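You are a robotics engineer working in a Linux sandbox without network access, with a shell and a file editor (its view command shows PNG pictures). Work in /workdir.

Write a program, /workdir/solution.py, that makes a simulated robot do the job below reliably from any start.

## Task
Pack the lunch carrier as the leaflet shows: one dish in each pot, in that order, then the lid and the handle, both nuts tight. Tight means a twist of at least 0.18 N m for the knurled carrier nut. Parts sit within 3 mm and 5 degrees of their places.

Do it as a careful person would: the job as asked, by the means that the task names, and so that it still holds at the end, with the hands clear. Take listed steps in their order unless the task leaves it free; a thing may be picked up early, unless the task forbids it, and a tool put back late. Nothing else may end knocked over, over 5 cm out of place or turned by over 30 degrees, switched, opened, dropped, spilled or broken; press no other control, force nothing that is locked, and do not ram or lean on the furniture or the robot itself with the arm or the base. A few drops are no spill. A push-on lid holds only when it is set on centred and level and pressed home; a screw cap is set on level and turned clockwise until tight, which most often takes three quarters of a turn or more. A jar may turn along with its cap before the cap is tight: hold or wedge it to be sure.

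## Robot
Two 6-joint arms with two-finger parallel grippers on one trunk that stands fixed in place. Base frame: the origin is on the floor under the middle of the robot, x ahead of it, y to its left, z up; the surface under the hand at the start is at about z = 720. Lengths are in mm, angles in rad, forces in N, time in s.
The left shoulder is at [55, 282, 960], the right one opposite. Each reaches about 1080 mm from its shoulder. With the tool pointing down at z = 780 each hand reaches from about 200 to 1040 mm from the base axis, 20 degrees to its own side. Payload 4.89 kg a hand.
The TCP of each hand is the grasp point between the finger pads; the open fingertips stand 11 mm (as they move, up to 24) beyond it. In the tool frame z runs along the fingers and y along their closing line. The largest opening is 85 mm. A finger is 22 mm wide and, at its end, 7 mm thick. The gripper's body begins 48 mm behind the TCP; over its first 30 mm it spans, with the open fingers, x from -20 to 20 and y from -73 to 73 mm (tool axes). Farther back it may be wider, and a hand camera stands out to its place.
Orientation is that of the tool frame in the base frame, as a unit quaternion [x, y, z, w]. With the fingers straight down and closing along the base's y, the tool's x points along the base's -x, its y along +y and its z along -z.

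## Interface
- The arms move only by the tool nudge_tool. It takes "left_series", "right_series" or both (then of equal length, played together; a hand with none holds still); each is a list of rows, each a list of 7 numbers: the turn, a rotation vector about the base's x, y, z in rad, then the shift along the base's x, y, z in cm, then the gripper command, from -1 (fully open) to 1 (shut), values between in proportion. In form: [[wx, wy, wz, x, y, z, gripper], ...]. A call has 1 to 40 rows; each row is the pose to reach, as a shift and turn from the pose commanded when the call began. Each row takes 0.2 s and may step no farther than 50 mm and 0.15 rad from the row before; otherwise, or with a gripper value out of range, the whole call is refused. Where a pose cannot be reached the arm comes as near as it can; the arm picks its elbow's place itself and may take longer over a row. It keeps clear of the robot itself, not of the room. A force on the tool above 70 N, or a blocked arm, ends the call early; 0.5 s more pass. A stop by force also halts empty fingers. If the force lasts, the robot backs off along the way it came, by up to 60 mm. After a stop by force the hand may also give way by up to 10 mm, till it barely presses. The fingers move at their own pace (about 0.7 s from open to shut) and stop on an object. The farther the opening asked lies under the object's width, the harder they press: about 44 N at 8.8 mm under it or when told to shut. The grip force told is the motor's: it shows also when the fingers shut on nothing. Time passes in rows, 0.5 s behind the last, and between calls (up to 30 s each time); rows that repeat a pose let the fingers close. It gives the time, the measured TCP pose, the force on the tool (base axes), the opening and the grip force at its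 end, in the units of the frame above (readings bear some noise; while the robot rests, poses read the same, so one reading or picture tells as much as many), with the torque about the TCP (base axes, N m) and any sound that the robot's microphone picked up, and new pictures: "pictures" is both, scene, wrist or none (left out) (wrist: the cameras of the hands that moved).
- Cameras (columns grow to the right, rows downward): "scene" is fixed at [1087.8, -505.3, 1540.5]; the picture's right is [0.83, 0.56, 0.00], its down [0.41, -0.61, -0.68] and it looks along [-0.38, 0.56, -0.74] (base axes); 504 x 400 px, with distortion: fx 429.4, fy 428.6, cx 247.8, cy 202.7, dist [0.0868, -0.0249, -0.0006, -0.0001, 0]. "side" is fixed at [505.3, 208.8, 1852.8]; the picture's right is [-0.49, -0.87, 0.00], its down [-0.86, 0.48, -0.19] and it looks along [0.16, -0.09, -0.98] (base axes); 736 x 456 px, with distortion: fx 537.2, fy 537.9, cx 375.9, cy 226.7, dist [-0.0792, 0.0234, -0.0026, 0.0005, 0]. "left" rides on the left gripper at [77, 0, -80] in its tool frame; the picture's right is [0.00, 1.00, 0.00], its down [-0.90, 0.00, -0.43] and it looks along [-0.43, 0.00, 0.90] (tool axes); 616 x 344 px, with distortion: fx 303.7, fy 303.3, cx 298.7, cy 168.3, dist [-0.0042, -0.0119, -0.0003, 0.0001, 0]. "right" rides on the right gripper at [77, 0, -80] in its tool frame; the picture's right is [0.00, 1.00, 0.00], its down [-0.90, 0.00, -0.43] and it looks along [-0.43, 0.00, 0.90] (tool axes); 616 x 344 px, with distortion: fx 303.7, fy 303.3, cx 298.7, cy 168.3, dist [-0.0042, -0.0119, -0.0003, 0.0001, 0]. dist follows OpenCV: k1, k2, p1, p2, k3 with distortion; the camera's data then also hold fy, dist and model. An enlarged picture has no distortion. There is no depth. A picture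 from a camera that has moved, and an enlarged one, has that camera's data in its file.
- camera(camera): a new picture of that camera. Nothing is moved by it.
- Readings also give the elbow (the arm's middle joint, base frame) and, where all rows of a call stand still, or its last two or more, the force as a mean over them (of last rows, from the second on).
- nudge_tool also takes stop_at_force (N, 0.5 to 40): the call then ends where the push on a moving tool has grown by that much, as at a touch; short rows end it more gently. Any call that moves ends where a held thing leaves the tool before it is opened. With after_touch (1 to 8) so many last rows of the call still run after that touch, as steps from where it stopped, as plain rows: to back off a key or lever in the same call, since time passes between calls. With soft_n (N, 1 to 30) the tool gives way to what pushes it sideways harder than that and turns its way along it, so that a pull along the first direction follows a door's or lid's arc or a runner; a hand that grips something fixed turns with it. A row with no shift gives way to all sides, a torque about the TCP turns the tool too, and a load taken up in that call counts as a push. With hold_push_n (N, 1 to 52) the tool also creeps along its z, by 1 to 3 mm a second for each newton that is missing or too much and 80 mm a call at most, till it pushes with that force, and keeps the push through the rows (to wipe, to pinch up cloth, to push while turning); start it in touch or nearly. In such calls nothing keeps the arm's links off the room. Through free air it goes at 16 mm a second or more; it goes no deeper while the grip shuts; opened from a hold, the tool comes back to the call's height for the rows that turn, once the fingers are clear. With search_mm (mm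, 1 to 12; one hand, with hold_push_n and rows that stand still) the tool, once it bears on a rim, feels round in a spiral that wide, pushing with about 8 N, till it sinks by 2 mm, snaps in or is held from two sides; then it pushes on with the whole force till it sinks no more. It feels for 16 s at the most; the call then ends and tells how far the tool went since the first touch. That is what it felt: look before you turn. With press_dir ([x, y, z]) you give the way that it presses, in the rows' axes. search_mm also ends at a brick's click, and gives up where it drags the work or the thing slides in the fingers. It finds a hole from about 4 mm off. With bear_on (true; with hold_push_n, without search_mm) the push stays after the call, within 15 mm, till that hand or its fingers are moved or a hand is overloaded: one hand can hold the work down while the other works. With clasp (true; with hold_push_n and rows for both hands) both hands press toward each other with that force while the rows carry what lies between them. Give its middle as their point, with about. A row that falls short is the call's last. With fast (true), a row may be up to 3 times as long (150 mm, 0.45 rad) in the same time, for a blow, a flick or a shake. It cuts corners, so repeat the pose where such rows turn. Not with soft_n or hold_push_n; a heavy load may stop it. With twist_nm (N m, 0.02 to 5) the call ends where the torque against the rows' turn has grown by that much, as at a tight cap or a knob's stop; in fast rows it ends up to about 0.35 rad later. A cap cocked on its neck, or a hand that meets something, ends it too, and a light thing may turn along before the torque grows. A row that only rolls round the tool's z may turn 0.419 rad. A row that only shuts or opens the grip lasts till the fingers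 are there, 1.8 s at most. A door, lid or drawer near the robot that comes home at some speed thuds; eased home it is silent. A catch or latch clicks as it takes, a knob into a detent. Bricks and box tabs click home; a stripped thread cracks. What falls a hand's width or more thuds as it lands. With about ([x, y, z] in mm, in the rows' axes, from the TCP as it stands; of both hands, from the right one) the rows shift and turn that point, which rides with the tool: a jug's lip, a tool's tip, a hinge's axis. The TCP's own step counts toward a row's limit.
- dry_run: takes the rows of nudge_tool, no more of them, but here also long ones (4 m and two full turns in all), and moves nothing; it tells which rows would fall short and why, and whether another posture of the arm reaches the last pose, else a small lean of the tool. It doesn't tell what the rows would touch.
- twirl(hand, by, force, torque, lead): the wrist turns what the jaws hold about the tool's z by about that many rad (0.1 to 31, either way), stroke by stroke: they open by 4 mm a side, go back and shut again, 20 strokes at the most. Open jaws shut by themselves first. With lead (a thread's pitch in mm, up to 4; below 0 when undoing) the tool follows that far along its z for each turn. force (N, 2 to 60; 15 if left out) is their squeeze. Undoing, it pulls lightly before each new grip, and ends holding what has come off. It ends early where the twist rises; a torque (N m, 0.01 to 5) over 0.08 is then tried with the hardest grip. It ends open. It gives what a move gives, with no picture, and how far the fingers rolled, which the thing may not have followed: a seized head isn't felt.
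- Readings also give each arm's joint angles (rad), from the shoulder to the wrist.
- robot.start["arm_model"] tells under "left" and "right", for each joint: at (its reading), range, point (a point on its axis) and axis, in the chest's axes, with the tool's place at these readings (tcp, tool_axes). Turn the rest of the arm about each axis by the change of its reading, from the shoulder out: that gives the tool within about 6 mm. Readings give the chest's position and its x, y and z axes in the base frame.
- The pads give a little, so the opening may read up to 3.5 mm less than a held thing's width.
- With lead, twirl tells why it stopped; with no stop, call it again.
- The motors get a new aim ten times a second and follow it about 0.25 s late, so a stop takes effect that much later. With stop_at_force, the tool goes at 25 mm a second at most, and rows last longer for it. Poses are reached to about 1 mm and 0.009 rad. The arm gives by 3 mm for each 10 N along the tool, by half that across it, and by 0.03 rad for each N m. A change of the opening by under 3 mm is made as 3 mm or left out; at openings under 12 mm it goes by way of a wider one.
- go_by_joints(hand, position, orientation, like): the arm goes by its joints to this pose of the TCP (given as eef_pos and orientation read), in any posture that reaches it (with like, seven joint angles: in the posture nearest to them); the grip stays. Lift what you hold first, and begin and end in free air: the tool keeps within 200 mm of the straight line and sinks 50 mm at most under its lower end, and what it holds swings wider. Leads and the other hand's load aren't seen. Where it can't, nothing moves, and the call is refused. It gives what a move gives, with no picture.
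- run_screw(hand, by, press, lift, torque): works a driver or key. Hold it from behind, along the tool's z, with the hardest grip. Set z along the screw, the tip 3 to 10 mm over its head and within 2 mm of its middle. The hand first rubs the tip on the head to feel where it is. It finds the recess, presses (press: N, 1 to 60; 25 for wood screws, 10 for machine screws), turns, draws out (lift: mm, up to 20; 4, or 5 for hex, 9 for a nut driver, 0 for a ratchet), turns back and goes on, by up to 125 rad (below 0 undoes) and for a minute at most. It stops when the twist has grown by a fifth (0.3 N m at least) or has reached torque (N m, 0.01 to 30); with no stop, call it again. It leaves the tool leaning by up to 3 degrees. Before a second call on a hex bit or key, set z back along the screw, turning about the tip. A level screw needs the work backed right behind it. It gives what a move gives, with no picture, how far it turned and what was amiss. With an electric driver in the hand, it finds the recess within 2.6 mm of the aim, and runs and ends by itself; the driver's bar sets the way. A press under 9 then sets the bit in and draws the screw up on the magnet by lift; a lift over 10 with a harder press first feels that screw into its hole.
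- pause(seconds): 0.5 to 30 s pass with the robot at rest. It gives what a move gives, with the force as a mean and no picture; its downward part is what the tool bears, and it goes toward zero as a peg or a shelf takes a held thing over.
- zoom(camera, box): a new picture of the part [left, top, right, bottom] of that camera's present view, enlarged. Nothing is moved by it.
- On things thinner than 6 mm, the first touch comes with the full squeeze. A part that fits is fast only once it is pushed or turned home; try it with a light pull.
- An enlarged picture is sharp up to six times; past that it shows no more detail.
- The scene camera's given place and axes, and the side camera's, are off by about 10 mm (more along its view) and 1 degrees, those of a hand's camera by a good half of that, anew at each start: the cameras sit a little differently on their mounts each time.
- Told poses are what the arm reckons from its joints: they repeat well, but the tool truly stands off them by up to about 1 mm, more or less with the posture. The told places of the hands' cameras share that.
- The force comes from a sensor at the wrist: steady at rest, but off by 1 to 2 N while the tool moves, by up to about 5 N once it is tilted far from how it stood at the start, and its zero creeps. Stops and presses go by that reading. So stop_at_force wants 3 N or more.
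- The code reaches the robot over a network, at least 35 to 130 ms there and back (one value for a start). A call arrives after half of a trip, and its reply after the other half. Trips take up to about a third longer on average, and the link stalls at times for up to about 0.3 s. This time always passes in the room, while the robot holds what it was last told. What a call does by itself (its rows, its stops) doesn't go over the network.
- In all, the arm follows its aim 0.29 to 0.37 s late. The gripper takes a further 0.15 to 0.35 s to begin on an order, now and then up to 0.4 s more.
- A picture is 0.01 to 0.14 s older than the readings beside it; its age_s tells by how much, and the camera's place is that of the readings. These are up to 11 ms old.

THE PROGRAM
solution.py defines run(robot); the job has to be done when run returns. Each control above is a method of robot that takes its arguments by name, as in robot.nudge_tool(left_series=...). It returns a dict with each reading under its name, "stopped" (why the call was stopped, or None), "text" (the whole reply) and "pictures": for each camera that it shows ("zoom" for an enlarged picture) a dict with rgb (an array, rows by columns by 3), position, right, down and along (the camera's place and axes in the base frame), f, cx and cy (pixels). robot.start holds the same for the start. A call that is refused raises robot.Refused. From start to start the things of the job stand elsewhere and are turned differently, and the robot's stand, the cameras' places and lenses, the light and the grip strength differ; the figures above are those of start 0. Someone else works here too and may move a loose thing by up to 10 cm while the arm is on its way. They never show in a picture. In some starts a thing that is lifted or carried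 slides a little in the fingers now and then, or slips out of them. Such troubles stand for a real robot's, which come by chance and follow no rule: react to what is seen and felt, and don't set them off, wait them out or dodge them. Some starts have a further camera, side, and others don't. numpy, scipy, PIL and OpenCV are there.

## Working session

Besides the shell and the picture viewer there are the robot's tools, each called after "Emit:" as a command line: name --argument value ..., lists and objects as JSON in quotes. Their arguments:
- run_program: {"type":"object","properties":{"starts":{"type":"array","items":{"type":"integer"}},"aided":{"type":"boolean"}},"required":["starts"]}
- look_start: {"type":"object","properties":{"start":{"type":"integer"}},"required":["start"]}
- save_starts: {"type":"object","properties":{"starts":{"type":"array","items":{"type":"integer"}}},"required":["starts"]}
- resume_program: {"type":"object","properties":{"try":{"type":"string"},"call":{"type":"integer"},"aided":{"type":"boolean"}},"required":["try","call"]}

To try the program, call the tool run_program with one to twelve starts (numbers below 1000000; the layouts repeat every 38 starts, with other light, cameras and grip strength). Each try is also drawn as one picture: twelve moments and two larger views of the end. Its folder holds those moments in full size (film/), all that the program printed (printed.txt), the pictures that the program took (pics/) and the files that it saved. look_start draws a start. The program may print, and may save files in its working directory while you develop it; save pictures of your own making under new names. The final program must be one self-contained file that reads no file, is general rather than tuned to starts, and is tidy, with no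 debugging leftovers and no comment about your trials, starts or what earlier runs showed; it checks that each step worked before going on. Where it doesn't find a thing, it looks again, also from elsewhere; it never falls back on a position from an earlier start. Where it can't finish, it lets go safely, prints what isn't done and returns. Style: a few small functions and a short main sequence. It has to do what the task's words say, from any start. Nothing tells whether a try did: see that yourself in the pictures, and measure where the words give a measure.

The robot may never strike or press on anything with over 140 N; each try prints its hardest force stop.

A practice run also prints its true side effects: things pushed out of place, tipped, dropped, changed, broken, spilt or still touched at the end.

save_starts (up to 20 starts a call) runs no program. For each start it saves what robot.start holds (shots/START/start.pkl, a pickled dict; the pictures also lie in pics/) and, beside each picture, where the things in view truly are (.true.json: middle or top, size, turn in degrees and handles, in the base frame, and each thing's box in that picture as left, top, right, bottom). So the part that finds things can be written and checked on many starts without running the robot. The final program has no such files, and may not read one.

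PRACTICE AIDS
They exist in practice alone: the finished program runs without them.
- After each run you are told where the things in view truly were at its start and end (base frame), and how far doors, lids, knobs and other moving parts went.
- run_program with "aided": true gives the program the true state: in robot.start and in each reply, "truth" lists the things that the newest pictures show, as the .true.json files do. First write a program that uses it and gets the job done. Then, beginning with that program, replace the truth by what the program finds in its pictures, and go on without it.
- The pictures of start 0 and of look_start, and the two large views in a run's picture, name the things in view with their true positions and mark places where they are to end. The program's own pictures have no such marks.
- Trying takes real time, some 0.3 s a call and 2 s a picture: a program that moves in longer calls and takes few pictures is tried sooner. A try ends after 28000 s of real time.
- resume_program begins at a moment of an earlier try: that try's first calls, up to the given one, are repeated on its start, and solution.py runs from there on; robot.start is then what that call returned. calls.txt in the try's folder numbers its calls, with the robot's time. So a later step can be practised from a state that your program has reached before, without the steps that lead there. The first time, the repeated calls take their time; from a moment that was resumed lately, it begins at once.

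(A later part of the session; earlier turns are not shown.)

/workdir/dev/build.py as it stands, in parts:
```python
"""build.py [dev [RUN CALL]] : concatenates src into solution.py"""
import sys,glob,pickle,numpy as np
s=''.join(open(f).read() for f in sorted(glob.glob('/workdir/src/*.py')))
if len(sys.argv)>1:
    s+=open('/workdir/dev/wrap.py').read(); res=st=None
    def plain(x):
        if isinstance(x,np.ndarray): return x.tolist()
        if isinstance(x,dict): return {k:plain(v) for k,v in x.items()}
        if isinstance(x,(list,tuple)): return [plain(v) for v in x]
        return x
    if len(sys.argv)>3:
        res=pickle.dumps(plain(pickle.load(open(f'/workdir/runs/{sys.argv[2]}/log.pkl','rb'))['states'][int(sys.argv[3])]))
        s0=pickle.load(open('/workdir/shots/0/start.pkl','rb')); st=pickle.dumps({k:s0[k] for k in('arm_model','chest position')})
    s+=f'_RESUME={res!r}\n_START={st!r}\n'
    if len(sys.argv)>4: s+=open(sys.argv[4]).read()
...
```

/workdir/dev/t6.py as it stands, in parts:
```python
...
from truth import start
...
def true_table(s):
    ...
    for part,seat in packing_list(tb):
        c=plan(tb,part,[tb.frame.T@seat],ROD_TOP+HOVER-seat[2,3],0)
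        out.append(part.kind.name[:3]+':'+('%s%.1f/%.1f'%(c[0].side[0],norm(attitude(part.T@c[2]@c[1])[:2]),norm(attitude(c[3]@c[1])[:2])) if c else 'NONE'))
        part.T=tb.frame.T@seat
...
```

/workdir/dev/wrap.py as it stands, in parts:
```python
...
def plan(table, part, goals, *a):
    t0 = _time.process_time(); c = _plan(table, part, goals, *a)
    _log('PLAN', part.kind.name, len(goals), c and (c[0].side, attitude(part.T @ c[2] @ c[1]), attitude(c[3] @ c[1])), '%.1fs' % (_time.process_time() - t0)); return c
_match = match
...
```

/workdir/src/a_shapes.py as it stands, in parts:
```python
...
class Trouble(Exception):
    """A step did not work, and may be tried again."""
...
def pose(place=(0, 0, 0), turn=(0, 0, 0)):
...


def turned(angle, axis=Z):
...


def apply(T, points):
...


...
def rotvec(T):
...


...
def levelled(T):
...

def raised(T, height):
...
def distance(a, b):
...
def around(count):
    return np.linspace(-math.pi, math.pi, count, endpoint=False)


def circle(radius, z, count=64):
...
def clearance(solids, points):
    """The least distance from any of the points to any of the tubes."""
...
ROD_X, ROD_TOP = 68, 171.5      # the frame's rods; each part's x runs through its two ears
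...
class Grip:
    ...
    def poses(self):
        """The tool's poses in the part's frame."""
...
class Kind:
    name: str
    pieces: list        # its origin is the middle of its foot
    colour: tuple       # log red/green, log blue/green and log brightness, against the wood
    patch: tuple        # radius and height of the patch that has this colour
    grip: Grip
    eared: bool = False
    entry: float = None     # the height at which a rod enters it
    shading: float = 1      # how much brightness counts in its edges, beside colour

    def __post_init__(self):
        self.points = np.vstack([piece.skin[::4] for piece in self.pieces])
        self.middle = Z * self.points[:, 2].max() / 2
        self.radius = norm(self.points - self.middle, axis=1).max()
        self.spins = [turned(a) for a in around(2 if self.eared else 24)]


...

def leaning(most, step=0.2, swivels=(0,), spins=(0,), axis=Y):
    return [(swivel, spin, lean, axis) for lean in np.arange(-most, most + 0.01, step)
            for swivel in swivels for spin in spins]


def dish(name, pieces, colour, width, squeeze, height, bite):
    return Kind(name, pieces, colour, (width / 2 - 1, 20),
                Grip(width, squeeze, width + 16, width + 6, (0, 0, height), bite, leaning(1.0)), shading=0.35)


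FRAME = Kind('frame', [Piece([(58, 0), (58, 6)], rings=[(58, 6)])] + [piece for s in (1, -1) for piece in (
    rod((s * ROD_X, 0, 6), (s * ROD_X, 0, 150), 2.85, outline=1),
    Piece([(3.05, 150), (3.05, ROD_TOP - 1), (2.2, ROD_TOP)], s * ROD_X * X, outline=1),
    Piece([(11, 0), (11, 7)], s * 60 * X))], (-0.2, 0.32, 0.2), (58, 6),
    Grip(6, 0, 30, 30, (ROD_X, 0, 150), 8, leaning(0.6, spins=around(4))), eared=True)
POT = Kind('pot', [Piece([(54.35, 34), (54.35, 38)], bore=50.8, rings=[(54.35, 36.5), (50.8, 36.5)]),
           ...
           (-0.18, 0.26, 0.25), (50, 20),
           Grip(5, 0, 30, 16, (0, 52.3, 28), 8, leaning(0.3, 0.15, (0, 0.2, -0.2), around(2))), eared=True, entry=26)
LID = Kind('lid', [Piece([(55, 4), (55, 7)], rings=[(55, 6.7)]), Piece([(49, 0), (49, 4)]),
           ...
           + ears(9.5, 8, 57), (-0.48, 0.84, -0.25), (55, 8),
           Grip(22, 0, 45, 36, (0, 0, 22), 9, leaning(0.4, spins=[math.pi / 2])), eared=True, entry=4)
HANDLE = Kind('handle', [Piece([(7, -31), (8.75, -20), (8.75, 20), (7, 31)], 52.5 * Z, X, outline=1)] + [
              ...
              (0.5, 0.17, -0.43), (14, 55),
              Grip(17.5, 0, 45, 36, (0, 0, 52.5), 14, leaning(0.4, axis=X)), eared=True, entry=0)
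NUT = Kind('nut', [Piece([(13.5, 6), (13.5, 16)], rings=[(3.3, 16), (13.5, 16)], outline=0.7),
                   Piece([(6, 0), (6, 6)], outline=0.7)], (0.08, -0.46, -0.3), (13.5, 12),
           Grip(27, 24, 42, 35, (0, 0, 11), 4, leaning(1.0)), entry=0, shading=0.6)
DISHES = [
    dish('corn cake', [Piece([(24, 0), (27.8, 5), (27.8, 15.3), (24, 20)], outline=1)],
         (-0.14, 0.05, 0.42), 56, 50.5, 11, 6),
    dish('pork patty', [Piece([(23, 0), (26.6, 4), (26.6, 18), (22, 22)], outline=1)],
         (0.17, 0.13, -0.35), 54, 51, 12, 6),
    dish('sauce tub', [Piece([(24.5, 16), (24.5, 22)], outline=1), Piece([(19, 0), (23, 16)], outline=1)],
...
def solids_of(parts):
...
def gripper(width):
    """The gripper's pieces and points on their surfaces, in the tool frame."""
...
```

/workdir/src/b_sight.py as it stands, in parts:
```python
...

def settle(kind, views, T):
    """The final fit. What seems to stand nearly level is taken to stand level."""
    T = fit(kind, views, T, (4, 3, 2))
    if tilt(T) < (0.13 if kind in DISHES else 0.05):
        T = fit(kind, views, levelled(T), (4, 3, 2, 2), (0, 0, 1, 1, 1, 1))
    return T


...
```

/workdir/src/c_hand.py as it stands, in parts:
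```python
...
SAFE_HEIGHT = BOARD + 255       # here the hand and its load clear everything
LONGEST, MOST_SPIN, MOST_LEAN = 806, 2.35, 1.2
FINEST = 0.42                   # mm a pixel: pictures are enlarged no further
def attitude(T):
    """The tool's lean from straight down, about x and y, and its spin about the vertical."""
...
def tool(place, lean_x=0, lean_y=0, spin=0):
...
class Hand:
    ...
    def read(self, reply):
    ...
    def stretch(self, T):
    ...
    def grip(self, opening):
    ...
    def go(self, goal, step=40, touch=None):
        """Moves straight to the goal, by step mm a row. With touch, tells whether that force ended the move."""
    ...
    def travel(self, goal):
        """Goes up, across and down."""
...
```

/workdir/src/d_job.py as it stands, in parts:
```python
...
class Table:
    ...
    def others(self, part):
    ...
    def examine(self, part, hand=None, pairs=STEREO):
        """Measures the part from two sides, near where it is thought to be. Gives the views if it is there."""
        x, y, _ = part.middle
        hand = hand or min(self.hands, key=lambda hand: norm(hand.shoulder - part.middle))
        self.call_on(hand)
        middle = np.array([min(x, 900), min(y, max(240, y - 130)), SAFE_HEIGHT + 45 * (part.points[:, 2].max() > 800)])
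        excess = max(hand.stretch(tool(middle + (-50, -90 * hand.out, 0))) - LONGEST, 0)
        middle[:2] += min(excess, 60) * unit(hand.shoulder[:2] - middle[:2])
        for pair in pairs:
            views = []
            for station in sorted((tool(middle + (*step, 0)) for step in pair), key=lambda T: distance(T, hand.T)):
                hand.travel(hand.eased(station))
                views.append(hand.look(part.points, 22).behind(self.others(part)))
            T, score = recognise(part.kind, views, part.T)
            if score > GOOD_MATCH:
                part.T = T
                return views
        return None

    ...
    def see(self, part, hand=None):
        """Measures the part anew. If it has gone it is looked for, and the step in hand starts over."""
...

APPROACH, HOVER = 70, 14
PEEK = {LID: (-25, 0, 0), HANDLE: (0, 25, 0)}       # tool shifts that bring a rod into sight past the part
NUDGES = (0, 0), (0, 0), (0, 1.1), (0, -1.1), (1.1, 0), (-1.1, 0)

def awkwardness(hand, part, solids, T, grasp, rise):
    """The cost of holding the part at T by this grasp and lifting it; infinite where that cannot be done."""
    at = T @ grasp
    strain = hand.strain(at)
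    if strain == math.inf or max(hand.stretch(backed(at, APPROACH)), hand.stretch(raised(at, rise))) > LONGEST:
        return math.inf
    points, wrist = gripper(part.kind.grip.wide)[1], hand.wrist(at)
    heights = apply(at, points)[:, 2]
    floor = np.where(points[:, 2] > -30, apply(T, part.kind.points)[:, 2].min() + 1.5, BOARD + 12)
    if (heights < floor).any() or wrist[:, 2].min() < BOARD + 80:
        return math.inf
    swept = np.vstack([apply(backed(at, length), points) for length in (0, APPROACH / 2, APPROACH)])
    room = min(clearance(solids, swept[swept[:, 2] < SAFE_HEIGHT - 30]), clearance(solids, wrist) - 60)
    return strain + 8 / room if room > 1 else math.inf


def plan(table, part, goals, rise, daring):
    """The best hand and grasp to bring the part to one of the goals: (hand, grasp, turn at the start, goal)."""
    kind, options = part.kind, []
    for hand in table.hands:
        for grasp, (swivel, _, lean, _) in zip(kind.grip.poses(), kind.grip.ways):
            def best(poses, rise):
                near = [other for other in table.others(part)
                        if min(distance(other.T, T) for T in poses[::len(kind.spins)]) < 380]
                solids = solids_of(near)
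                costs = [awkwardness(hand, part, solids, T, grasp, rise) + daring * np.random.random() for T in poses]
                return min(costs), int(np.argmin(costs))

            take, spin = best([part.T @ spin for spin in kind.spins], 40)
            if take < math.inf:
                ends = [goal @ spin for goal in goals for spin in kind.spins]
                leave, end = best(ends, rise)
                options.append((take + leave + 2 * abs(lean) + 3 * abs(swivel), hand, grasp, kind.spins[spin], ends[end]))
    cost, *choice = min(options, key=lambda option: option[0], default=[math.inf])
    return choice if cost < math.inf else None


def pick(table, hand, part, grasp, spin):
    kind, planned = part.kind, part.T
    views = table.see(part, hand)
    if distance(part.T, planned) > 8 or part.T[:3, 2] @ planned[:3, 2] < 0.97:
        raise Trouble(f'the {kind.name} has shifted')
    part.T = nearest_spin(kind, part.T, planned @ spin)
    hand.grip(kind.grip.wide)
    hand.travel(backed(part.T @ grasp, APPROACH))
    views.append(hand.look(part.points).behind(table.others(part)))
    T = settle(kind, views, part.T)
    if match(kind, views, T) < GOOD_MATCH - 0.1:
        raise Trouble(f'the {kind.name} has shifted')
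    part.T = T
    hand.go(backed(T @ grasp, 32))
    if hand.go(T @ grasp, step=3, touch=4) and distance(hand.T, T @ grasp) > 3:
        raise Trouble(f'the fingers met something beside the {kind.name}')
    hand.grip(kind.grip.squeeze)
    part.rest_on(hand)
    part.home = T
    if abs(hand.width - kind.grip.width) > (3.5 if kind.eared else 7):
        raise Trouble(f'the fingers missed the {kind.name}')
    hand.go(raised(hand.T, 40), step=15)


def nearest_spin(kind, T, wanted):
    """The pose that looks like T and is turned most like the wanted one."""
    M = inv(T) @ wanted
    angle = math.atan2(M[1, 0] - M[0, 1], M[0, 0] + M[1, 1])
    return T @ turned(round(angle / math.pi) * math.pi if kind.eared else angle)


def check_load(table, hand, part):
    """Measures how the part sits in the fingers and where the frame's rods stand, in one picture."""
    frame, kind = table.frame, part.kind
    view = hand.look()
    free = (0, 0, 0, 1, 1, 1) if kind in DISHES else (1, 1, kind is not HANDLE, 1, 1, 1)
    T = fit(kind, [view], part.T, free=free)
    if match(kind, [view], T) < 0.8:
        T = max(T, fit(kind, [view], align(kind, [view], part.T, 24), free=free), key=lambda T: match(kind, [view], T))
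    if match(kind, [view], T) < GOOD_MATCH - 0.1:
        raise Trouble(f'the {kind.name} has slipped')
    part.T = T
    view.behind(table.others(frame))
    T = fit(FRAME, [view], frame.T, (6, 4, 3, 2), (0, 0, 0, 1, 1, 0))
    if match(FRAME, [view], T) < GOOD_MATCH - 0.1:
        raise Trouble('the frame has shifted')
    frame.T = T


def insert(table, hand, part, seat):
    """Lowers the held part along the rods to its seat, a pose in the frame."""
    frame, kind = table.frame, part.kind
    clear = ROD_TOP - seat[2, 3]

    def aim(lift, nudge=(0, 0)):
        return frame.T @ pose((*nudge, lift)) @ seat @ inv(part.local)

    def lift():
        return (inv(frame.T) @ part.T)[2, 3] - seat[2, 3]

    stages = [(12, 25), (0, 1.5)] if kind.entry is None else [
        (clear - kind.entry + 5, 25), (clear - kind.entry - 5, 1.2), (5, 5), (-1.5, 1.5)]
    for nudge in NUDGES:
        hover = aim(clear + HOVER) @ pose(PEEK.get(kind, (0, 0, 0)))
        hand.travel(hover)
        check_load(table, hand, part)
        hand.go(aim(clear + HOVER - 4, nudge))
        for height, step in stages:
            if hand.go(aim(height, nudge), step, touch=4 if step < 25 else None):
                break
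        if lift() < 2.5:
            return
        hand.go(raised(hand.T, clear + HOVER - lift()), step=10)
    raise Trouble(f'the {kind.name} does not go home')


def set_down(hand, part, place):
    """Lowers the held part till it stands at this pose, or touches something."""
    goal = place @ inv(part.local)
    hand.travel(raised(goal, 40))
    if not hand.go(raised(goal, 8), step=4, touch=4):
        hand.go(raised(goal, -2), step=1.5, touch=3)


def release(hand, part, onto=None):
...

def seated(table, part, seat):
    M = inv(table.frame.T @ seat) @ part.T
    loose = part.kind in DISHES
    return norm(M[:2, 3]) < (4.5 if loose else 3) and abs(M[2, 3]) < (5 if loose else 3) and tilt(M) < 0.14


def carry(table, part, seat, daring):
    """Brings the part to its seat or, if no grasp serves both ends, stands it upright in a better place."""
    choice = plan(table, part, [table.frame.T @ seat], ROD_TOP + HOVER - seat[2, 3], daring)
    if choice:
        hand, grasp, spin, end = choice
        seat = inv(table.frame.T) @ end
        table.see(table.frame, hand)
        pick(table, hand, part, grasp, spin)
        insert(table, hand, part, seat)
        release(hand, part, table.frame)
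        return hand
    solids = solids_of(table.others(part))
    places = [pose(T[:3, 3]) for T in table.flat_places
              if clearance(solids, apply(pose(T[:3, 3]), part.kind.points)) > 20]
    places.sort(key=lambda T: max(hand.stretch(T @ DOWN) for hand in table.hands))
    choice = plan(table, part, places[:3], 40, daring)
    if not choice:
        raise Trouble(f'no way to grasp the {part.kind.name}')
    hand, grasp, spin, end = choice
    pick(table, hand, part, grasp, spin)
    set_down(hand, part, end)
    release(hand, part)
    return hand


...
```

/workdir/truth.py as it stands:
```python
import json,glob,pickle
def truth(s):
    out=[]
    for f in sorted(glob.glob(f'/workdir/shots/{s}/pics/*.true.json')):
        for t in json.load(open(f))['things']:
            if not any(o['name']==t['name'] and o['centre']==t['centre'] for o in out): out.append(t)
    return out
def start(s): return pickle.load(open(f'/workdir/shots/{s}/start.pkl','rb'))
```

View /tmp/a.png

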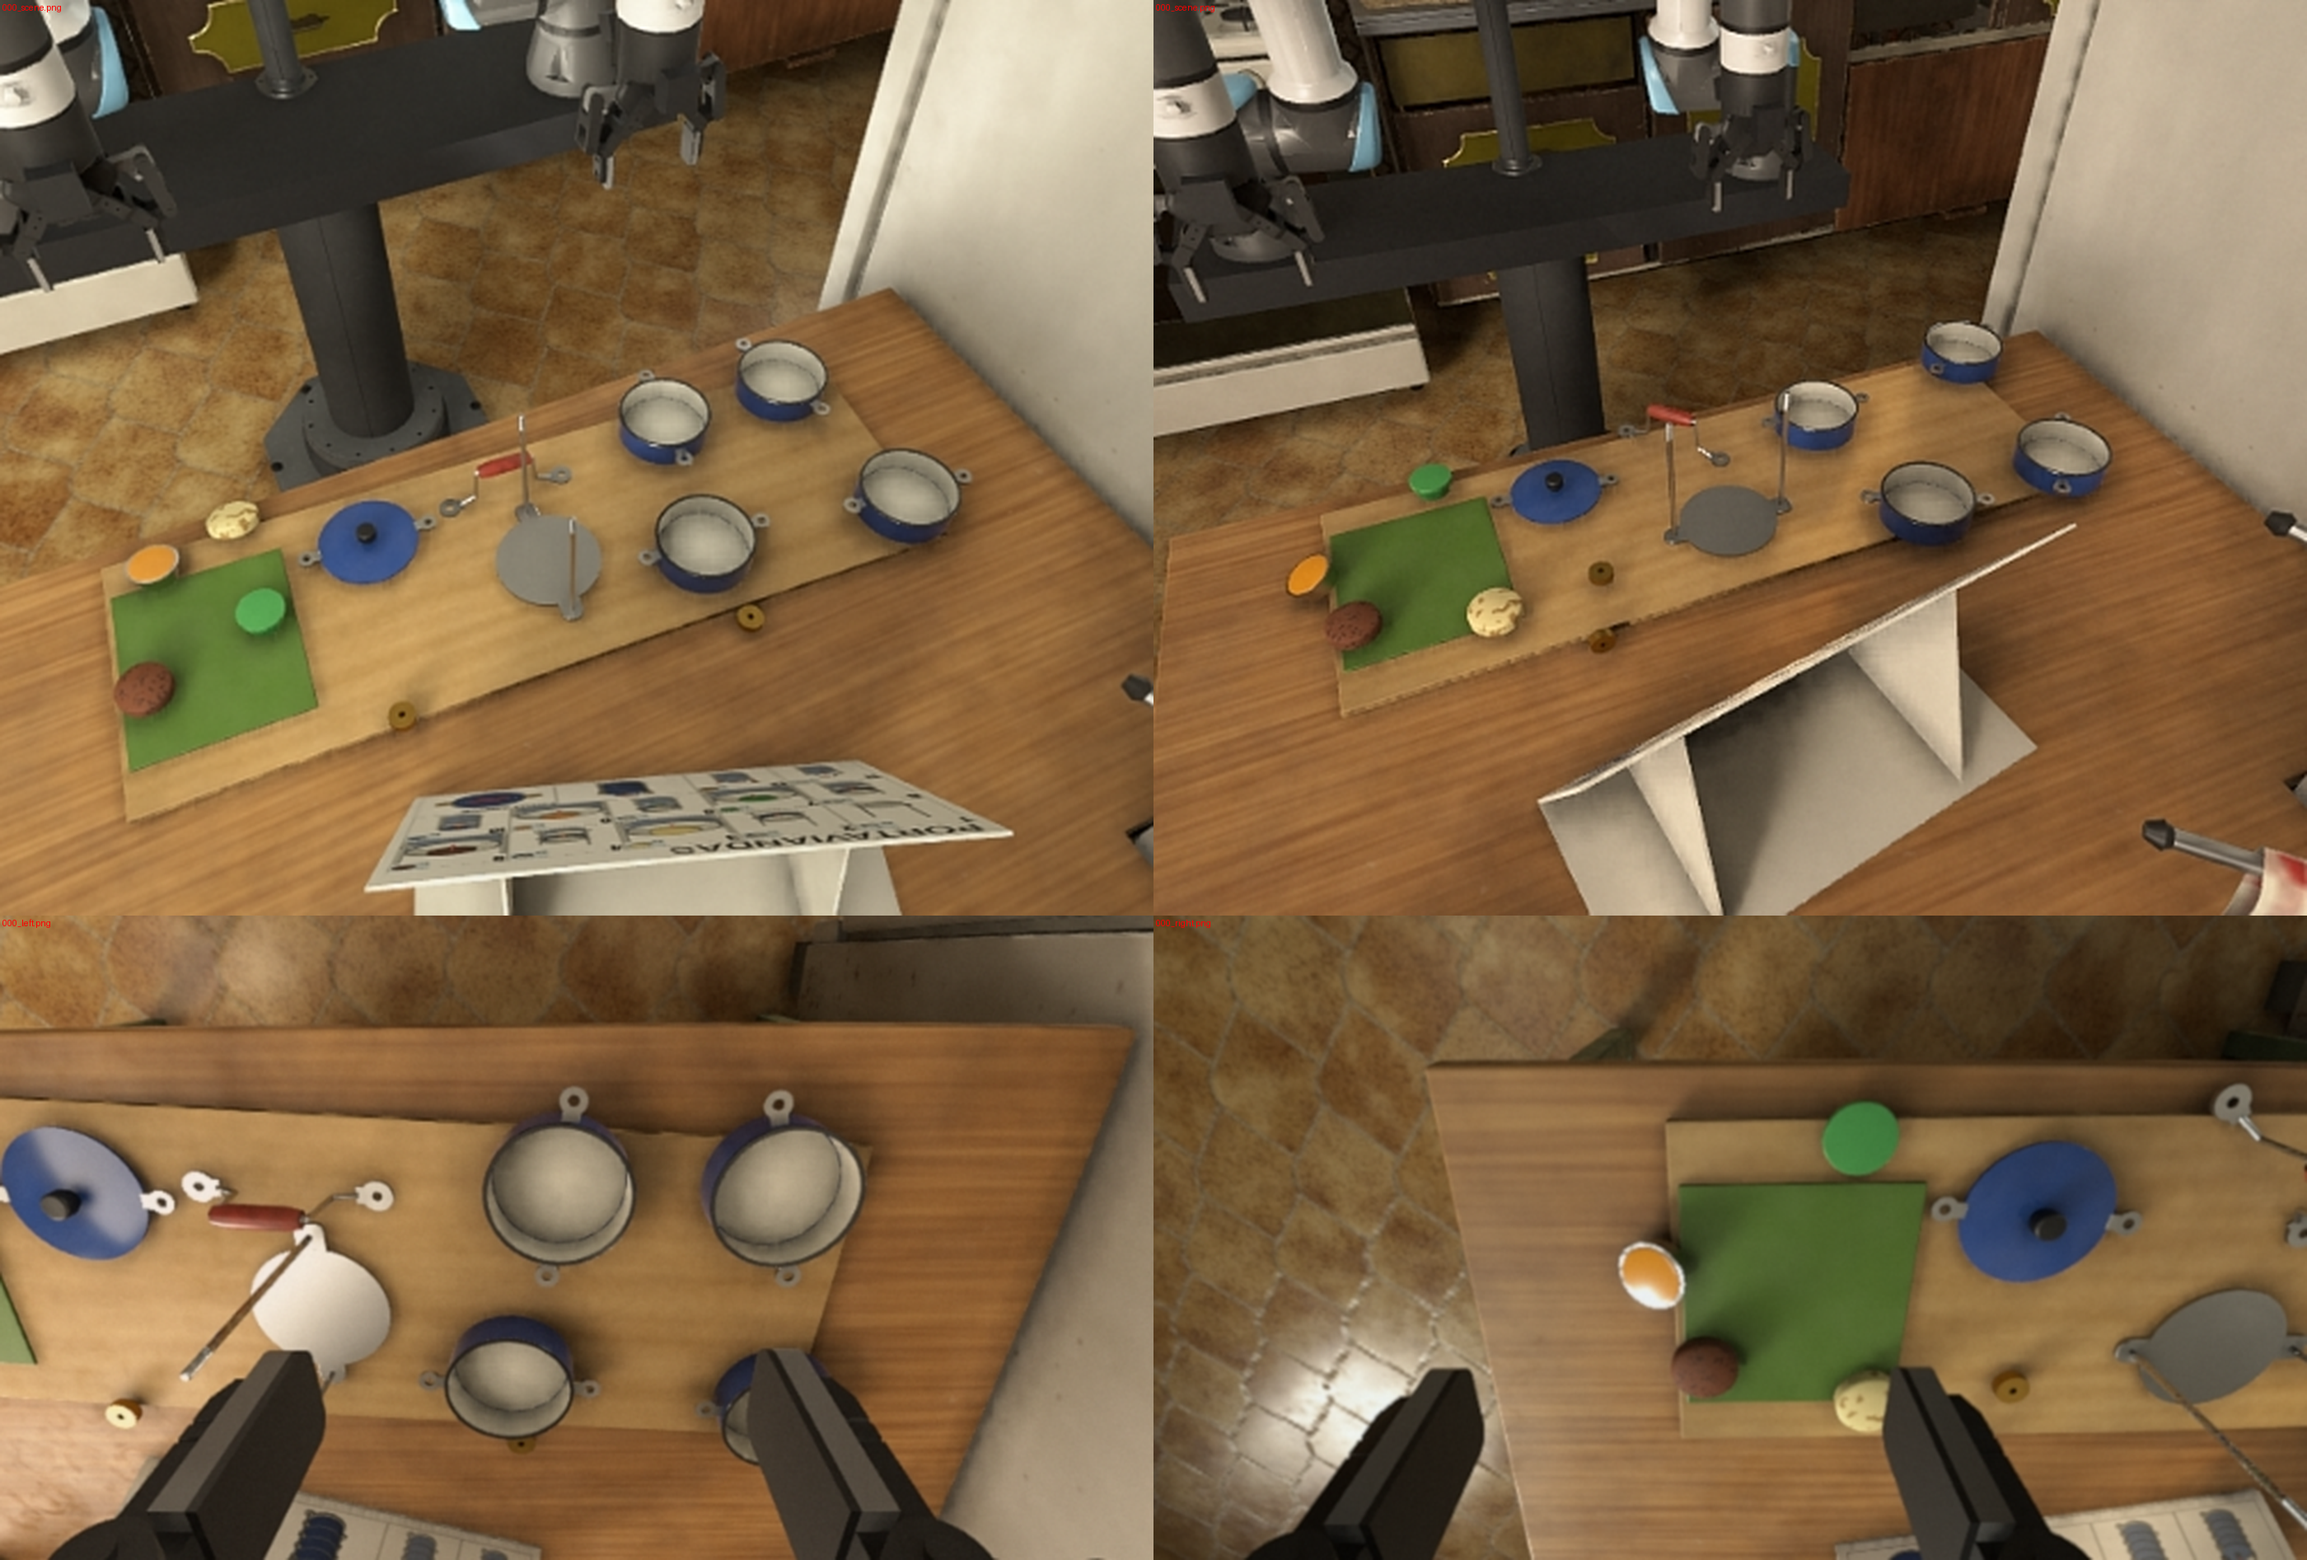

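```bash
cd /workdir; python - <<'E'
s=open('src/a_shapes.py').read()
s=s.replace('''def leaning(most, step=0.2, swivels=(0,), spins=(0,), axis=Y):
    return [(swivel, spin, lean, axis) for lean in np.arange(-most, most + 0.01, step)
            for swivel in swivels for spin in spins]''','''def leaning(most, swivels=(0,), spins=(0,), axis=Y):
    leans = sorted({side * lean for lean in (0, 0.1, 0.2, 0.3, 0.45, 0.6, 0.8, 1) for side in (1, -1) if lean <= most})
    return [(swivel, spin, lean, axis) for lean in leans for swivel in swivels for spin in spins]''')
s=s.replace("leaning(0.3, 0.15, (0, 0.2, -0.2), around(2))","leaning(0.3, (0, 0.2, -0.2), around(2))").replace("leaning(0.4,","leaning(0.45,")
s=s.replace("Grip(17.5, 0, 45, 36,","Grip(17.5, 0, 36, 30,")
open('src/a_shapes.py','w').write(s)
s=open('src/c_hand.py').read()
s=s.replace("= 806, 2.35","= 810, 2.35")
open('src/c_hand.py','w').write(s)
s=open('src/d_job.py').read()
s=s.replace("def awkwardness(hand, part, solids, T, grasp, rise):","def awkwardness(hand, part, solids, T, grasp, opening, rise):").replace("gripper(part.kind.grip.wide)[1]","gripper(opening)[1]")
a=s.index("def plan("); b=s.index("def pick(")
s=s[:a]+'''def plan(table, part, goals, rise, daring):
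    """The best hand and grasp to bring the part to one of the goals: (hand, grasp, turn at the start, goal)."""
    kind, options = part.kind, []
    starts, ends = ([T @ spin for T in poses for spin in kind.spins] for poses in ([part.T], goals))
    at_start, at_end = (solids_of([other for other in table.others(part) if other.on is not part
                                   and min(distance(other.T, T) for T in poses) < 380]) for poses in ([part.T], goals))

    def best(poses, solids, opening, lift):
        costs = [awkwardness(hand, part, solids, T, grasp, opening, lift) + daring * np.random.random() for T in poses]
        return min(costs), int(np.argmin(costs))

    for hand in table.hands:
        for grasp, (swivel, _, lean, _) in zip(kind.grip.poses(), kind.grip.ways):
            take, start = best(starts, at_start, kind.grip.wide, LIFT)
            leave, end = best(ends, at_end, kind.grip.loose, rise) if take < math.inf else (math.inf, 0)
            options.append((take + leave + 2 * abs(lean) + 3 * abs(swivel), hand, grasp, kind.spins[start], ends[end]))
    cost, *choice = min(options, key=lambda option: option[0])
    return choice if cost < math.inf else None


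'''+s[b:]
s=s.replace("APPROACH, HOVER = 70, 14","APPROACH, LIFT = 70, 40")
s=s.replace('''        raise Trouble(f'the fingers missed the {kind.name}')
    hand.go(raised(hand.T, 40), step=15)
''','''        raise Trouble(f'the fingers missed the {kind.name}')
    hand.go(raised(hand.T, 2 if kind is FRAME else LIFT), step=15)
''')
a=s.index("def insert("); b=s.index("def set_down(")
s=s[:a]+'''def hover_height(kind, seat):
    """How far above its seat a part is checked. Dishes pass between the rods."""
    return max(140 - seat[2, 3], 45) if kind in DISHES else ROD_TOP + 14 - seat[2, 3]


def insert(table, hand, part, seat):
    """Lowers the held part along the rods to its seat, a pose in the frame."""
    frame, kind, hover = table.frame, part.kind, hover_height(part.kind, seat)

    def aim(lift, nudge=(0, 0)):
        return frame.T @ pose((*nudge, lift)) @ seat @ inv(part.local)

    def lift():
        return (inv(frame.T) @ part.T)[2, 3] - seat[2, 3]

    if kind in DISHES:
        free, stages = 36, [(6, 4), (0, 1.5)]
    else:
        meeting = ROD_TOP - seat[2, 3] - kind.entry
        free, stages = meeting + 4, [(meeting - 5, 1.2), (5, 5), (-1.5, 1.5)]
    for nudge in NUDGES:
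        hand.travel(aim(hover) @ pose(PEEK.get(kind, (0, 0, 0))))
        check_load(table, hand, part)
        hand.go(aim(hover - 4, nudge))
        hand.go(aim(free, nudge), step=20)
        for height, step in stages:
            if hand.go(aim(height, nudge), step, touch=4):
                break
        if lift() < 2.5:
            return
        hand.go(raised(hand.T, hover - lift()), step=10)
    raise Trouble(f'the {kind.name} does not go home')


'''+s[b:]
s=s.replace("ROD_TOP + HOVER - seat[2, 3], daring)","hover_height(part.kind, seat), daring)").replace("plan(table, part, places[:3], 40, daring)","plan(table, part, places[:3], LIFT, daring)").replace("hand.travel(raised(goal, 40))","hand.travel(raised(goal, LIFT))")
s=s.replace('''def seated(''','''def overreach(table, T):
    """By how much the rods of a frame at T are too far off for upright hands to turn the nuts."""
    rods = apply(T, [(side * ROD_X, 0, ROD_TOP + 45) for side in (1, -1)])
    return max(0, max(min(hand.stretch(tool(rod)) for hand in table.hands) for rod in rods) - LONGEST)


def bring_frame_near(table, daring):
    """If the frame's rods are out of reach, slides it by one of them to the nearest free place in reach."""
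    frame = table.frame
    if not overreach(table, frame.T):
        return
    solids = solids_of([part for part in table.others(frame) if part.on is not frame])
    outline = np.vstack([frame.kind.points, circle(58, 30)])

    def way(x, y, turn):
        return [pose((share * x, share * y, 0)) @ levelled(frame.T) @ turned(share * turn) for share in (0.33, 0.67, 1)]

    def cost(move):
        room = [clearance(solids, apply(T, outline)) for T in way(*move)]
        return (20 * overreach(table, way(*move)[-1]) + norm(move[:2]) + 30 * abs(move[2])
                + 2 * max(45 - room[-1], 0) + 500 * (min(room) < 6))

    move = min(((x, y, turn) for x in range(-150, 1, 10) for y in range(-60, 61, 20) for turn in around(16) / 2), key=cost)
    choice = plan(table, frame, way(*move)[-1:], 0, daring)
    if not choice:
        raise Trouble('no way to grasp the frame')
    hand, grasp, spin, _ = choice
    pick(table, hand, frame, grasp, spin)
    for T in way(*move):
        hand.go(raised(T, 2) @ grasp, step=8)
    release(hand, frame)


def seated(''')
open('src/d_job.py','w').write(s)
E
sed -i 's/ROD_TOP+HOVER-seat\[2,3\]/hover_height(part.kind,seat)/' dev/t6.py;  python dev/t6.py 2 16 17 19 24; grep -n "def bring_frame_near" -A28 src/d_job.py >/dev/null
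```

```text
2 pot:l0.0/0.0 cor:r0.1/0.1 pot:l0.0/0.0 por:r0.1/0.1 pot:l0.1/0.1 sau:r0.1/0.1 pot:l0.0/0.0 fla:r0.0/0.1 lid:r0.2/0.2 han:r0.2/0.2 nut:r0.1/0.1 nut:l0.3/0.3 9s
16 pot:l0.0/0.0 cor:l0.5/0.1 pot:l0.0/0.0 por:l0.0/0.0 pot:l0.0/0.0 sau:r0.4/0.2 pot:l0.3/0.3 fla:l0.3/0.0 lid:l0.0/0.0 han:l0.0/0.0 nut:r0.2/0.2 nut:l0.1/0.1 11s
17 pot:l0.0/0.0 cor:l0.4/0.0 pot:l0.0/0.0 por:r0.1/0.1 pot:l0.1/0.1 sau:r0.1/0.1 pot:l0.3/0.3 fla:r0.0/0.1 lid:l0.1/0.1 han:l0.5/0.4 nut:r0.4/0.4 nut:l0.3/0.3 6s
19 pot:l0.2/0.2 cor:NONE pot:r0.1/0.1 por:r0.2/0.2 pot:l0.3/0.3 sau:r0.2/0.2 pot:l0.2/0.2 fla:r0.3/0.3 lid:r0.3/0.3 han:r0.3/0.3 nut:r0.3/0.3 nut:r0.6/0.6 6s
24 pot:l0.1/0.1 cor:r0.0/0.0 pot:l0.0/0.0 por:r0.0/0.0 pot:l0.2/0.2 sau:r0.2/0.1 pot:l0.3/0.3 fla:r0.1/0.1 lid:l0.1/0.1 han:l0.2/0.2 nut:r0.2/0.0 nut:r0.4/0.4 8s
```

```bash
cd /workdir; python - <<'E'
s=open('src/a_shapes.py').read()
s=s.replace("    eared: bool = False\n","    spins: int          # in how many ways, turned about its axis, it may be taken and put down\n")
s=s.replace("        self.spins = [turned(a) for a in around(2 if self.eared else 24)]\n","        self.eared = self.spins <= 2\n")
s=s.replace("leaning(1.0)), shading=0.35)","leaning(1.0)), 24, shading=0.35)").replace("leaning(0.6, spins=around(4))), eared=True)","leaning(0.6, around(2), around(4))), 1)")
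s=s.replace("eared=True, entry","2, entry").replace("leaning(1.0)), entry=0","leaning(1.0)), 24, entry=0")
s=s.replace("return np.linspace(-math.pi, math.pi, count, endpoint=False)","return (np.arange(count) - count // 2) * math.tau / count")
open('src/a_shapes.py','w').write(s)
s=open('src/d_job.py').read()
s=s.replace("[T @ spin for T in poses for spin in kind.spins]","[T @ turned(a) for T in poses for a in around(kind.spins)]")
s=s.replace("options.append((take + leave + 2 * abs(lean) + 3 * abs(swivel), hand, grasp, kind.spins[start], ends[end]))","options.append((take + leave + 2 * abs(lean) + 3 * abs(math.sin(swivel)), hand, grasp, starts[start], ends[end]))")
s=s.replace("(hand, grasp, turn at the start, goal)","(hand, grasp, start, goal)")
a=s.index("def nearest_spin"); b=s.index("def check_load")
ns=s[a:b]; s=s[:a]+s[b:]
s=s.replace('''def pick(table, hand, part, grasp, spin):
    kind, planned = part.kind, part.T
    views = table.see(part, hand)
    if distance(part.T, planned) > 8 or part.T[:3, 2] @ planned[:3, 2] < 0.97:
        raise Trouble(f'the {kind.name} has shifted')
    part.T = nearest_spin(kind, part.T, planned @ spin)
''','''def pick(table, hand, part, grasp, start):
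    kind, part.T = part.kind, start
    views = table.see(part, hand)
    if distance(part.T, start) > 8 or norm(rotvec(inv(start) @ part.T)) > 0.25:
        raise Trouble(f'the {kind.name} has shifted')
''')
s=s.replace("hand, grasp, spin, _ = choice","hand, grasp, start, _ = choice").replace("hand, grasp, spin, end = choice","hand, grasp, start, end = choice").replace("grasp, spin)","grasp, start)")
s=s.replace("""                part.T = T
                return views""","""                part.T = nearest_spin(part.kind, T, part.T)
                return views""")
s=s.replace('''better place."""
''','''better place."""
    bring_frame_near(table, daring)
''')
open('src/d_job.py','w').write(s)
s=open('src/b_sight.py').read()
s=s.replace("def settle(",ns+"def settle(")
open('src/b_sight.py','w').write(s)
for f in('dev/t6.py','dev/wrap.py'):
    s=open(f).read().replace("part.T@c[2]@c[1]","c[2]@c[1]").replace("part.T @ c[2] @ c[1]","c[2] @ c[1]"); open(f,'w').write(s)
E
python dev/t6.py 17; cat > /tmp/d.py <<'E'
exec(open('/workdir/dev/t6.py').read().split("if __name__")[0])
def pick(table,hand,frame,grasp,start):
    l=sys._getframe(1).f_locals; print(l['move'],hand.side,attitude(start@grasp),attitude(l['way'](*l['move'])[-1]@grasp),(start@grasp)[:3,3]); raise Trouble
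for s in range(38):
    tb=true_table(s); t0=time.time()
    try: bring_frame_near(tb,0)
    except Trouble as e: print(s,e,time.time()-t0)
E
python /tmp/d.py; python dev/build.py dev
```

```text
17 pot:l0.0/0.0 cor:l0.4/0.0 pot:l0.0/0.0 por:r0.1/0.1 pot:l0.1/0.1 sau:r0.1/0.1 pot:l0.3/0.3 fla:r0.0/0.1 lid:l0.1/0.1 han:l0.5/0.4 nut:r0.4/0.4 nut:l0.3/0.3 8s
(0, 0, np.float64(-1.3744467859455345)) left [-0.   -0.   -0.03] [-0.   -0.   -1.41] [771.04  32.37 896.48]
17  2.97463321685791
(-40, 0, np.float64(0.0)) right [ 0.   -0.2   0.02] [ 0.   -0.2   0.02] [900.96 -84.05 897.15]
19  2.950688600540161
(0, 0, np.float64(-0.19634954084936207)) left [ 0. -0.  0.] [-0.  -0.  -0.2] [856.   129.   896.48]
25  2.9498414993286133
1114 lines
```

```bash
cd /workdir; python - <<'E'
s=open('src/d_job.py').read()
s=s.replace("ROD_TOP + 45) for side","ROD_TOP + 25) for side").replace("return max(0, max(min(hand.stretch(tool(rod)) for hand in table.hands) for rod in rods) - LONGEST)","return max(min(hand.stretch(tool(rod)) for hand in table.hands) for rod in rods) - LONGEST")
s=s.replace("if not overreach(table, frame.T):","if overreach(table, frame.T) < 0:").replace("20 * overreach(table, way(*move)[-1])","20 * max(overreach(table, way(*move)[-1]) + 8, 0)")
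open('src/d_job.py','w').write(s)
E
python /tmp/d.py; python dev/build.py dev
```

```text
(0, 0, np.float64(-1.3744467859455345)) left [-0.   -0.   -0.03] [-0.   -0.   -1.41] [771.04  32.37 896.48]
17  3.00429105758667
(-40, 0, np.float64(0.0)) right [ 0.   -0.2   0.02] [ 0.   -0.2   0.02] [900.96 -84.05 897.15]
19  3.0074806213378906
(-20, 0, np.float64(0.0)) left [ 0. -0.  0.] [ 0. -0.  0.] [856.   129.   896.48]
25  3.1235599517822266
1114 lines
```

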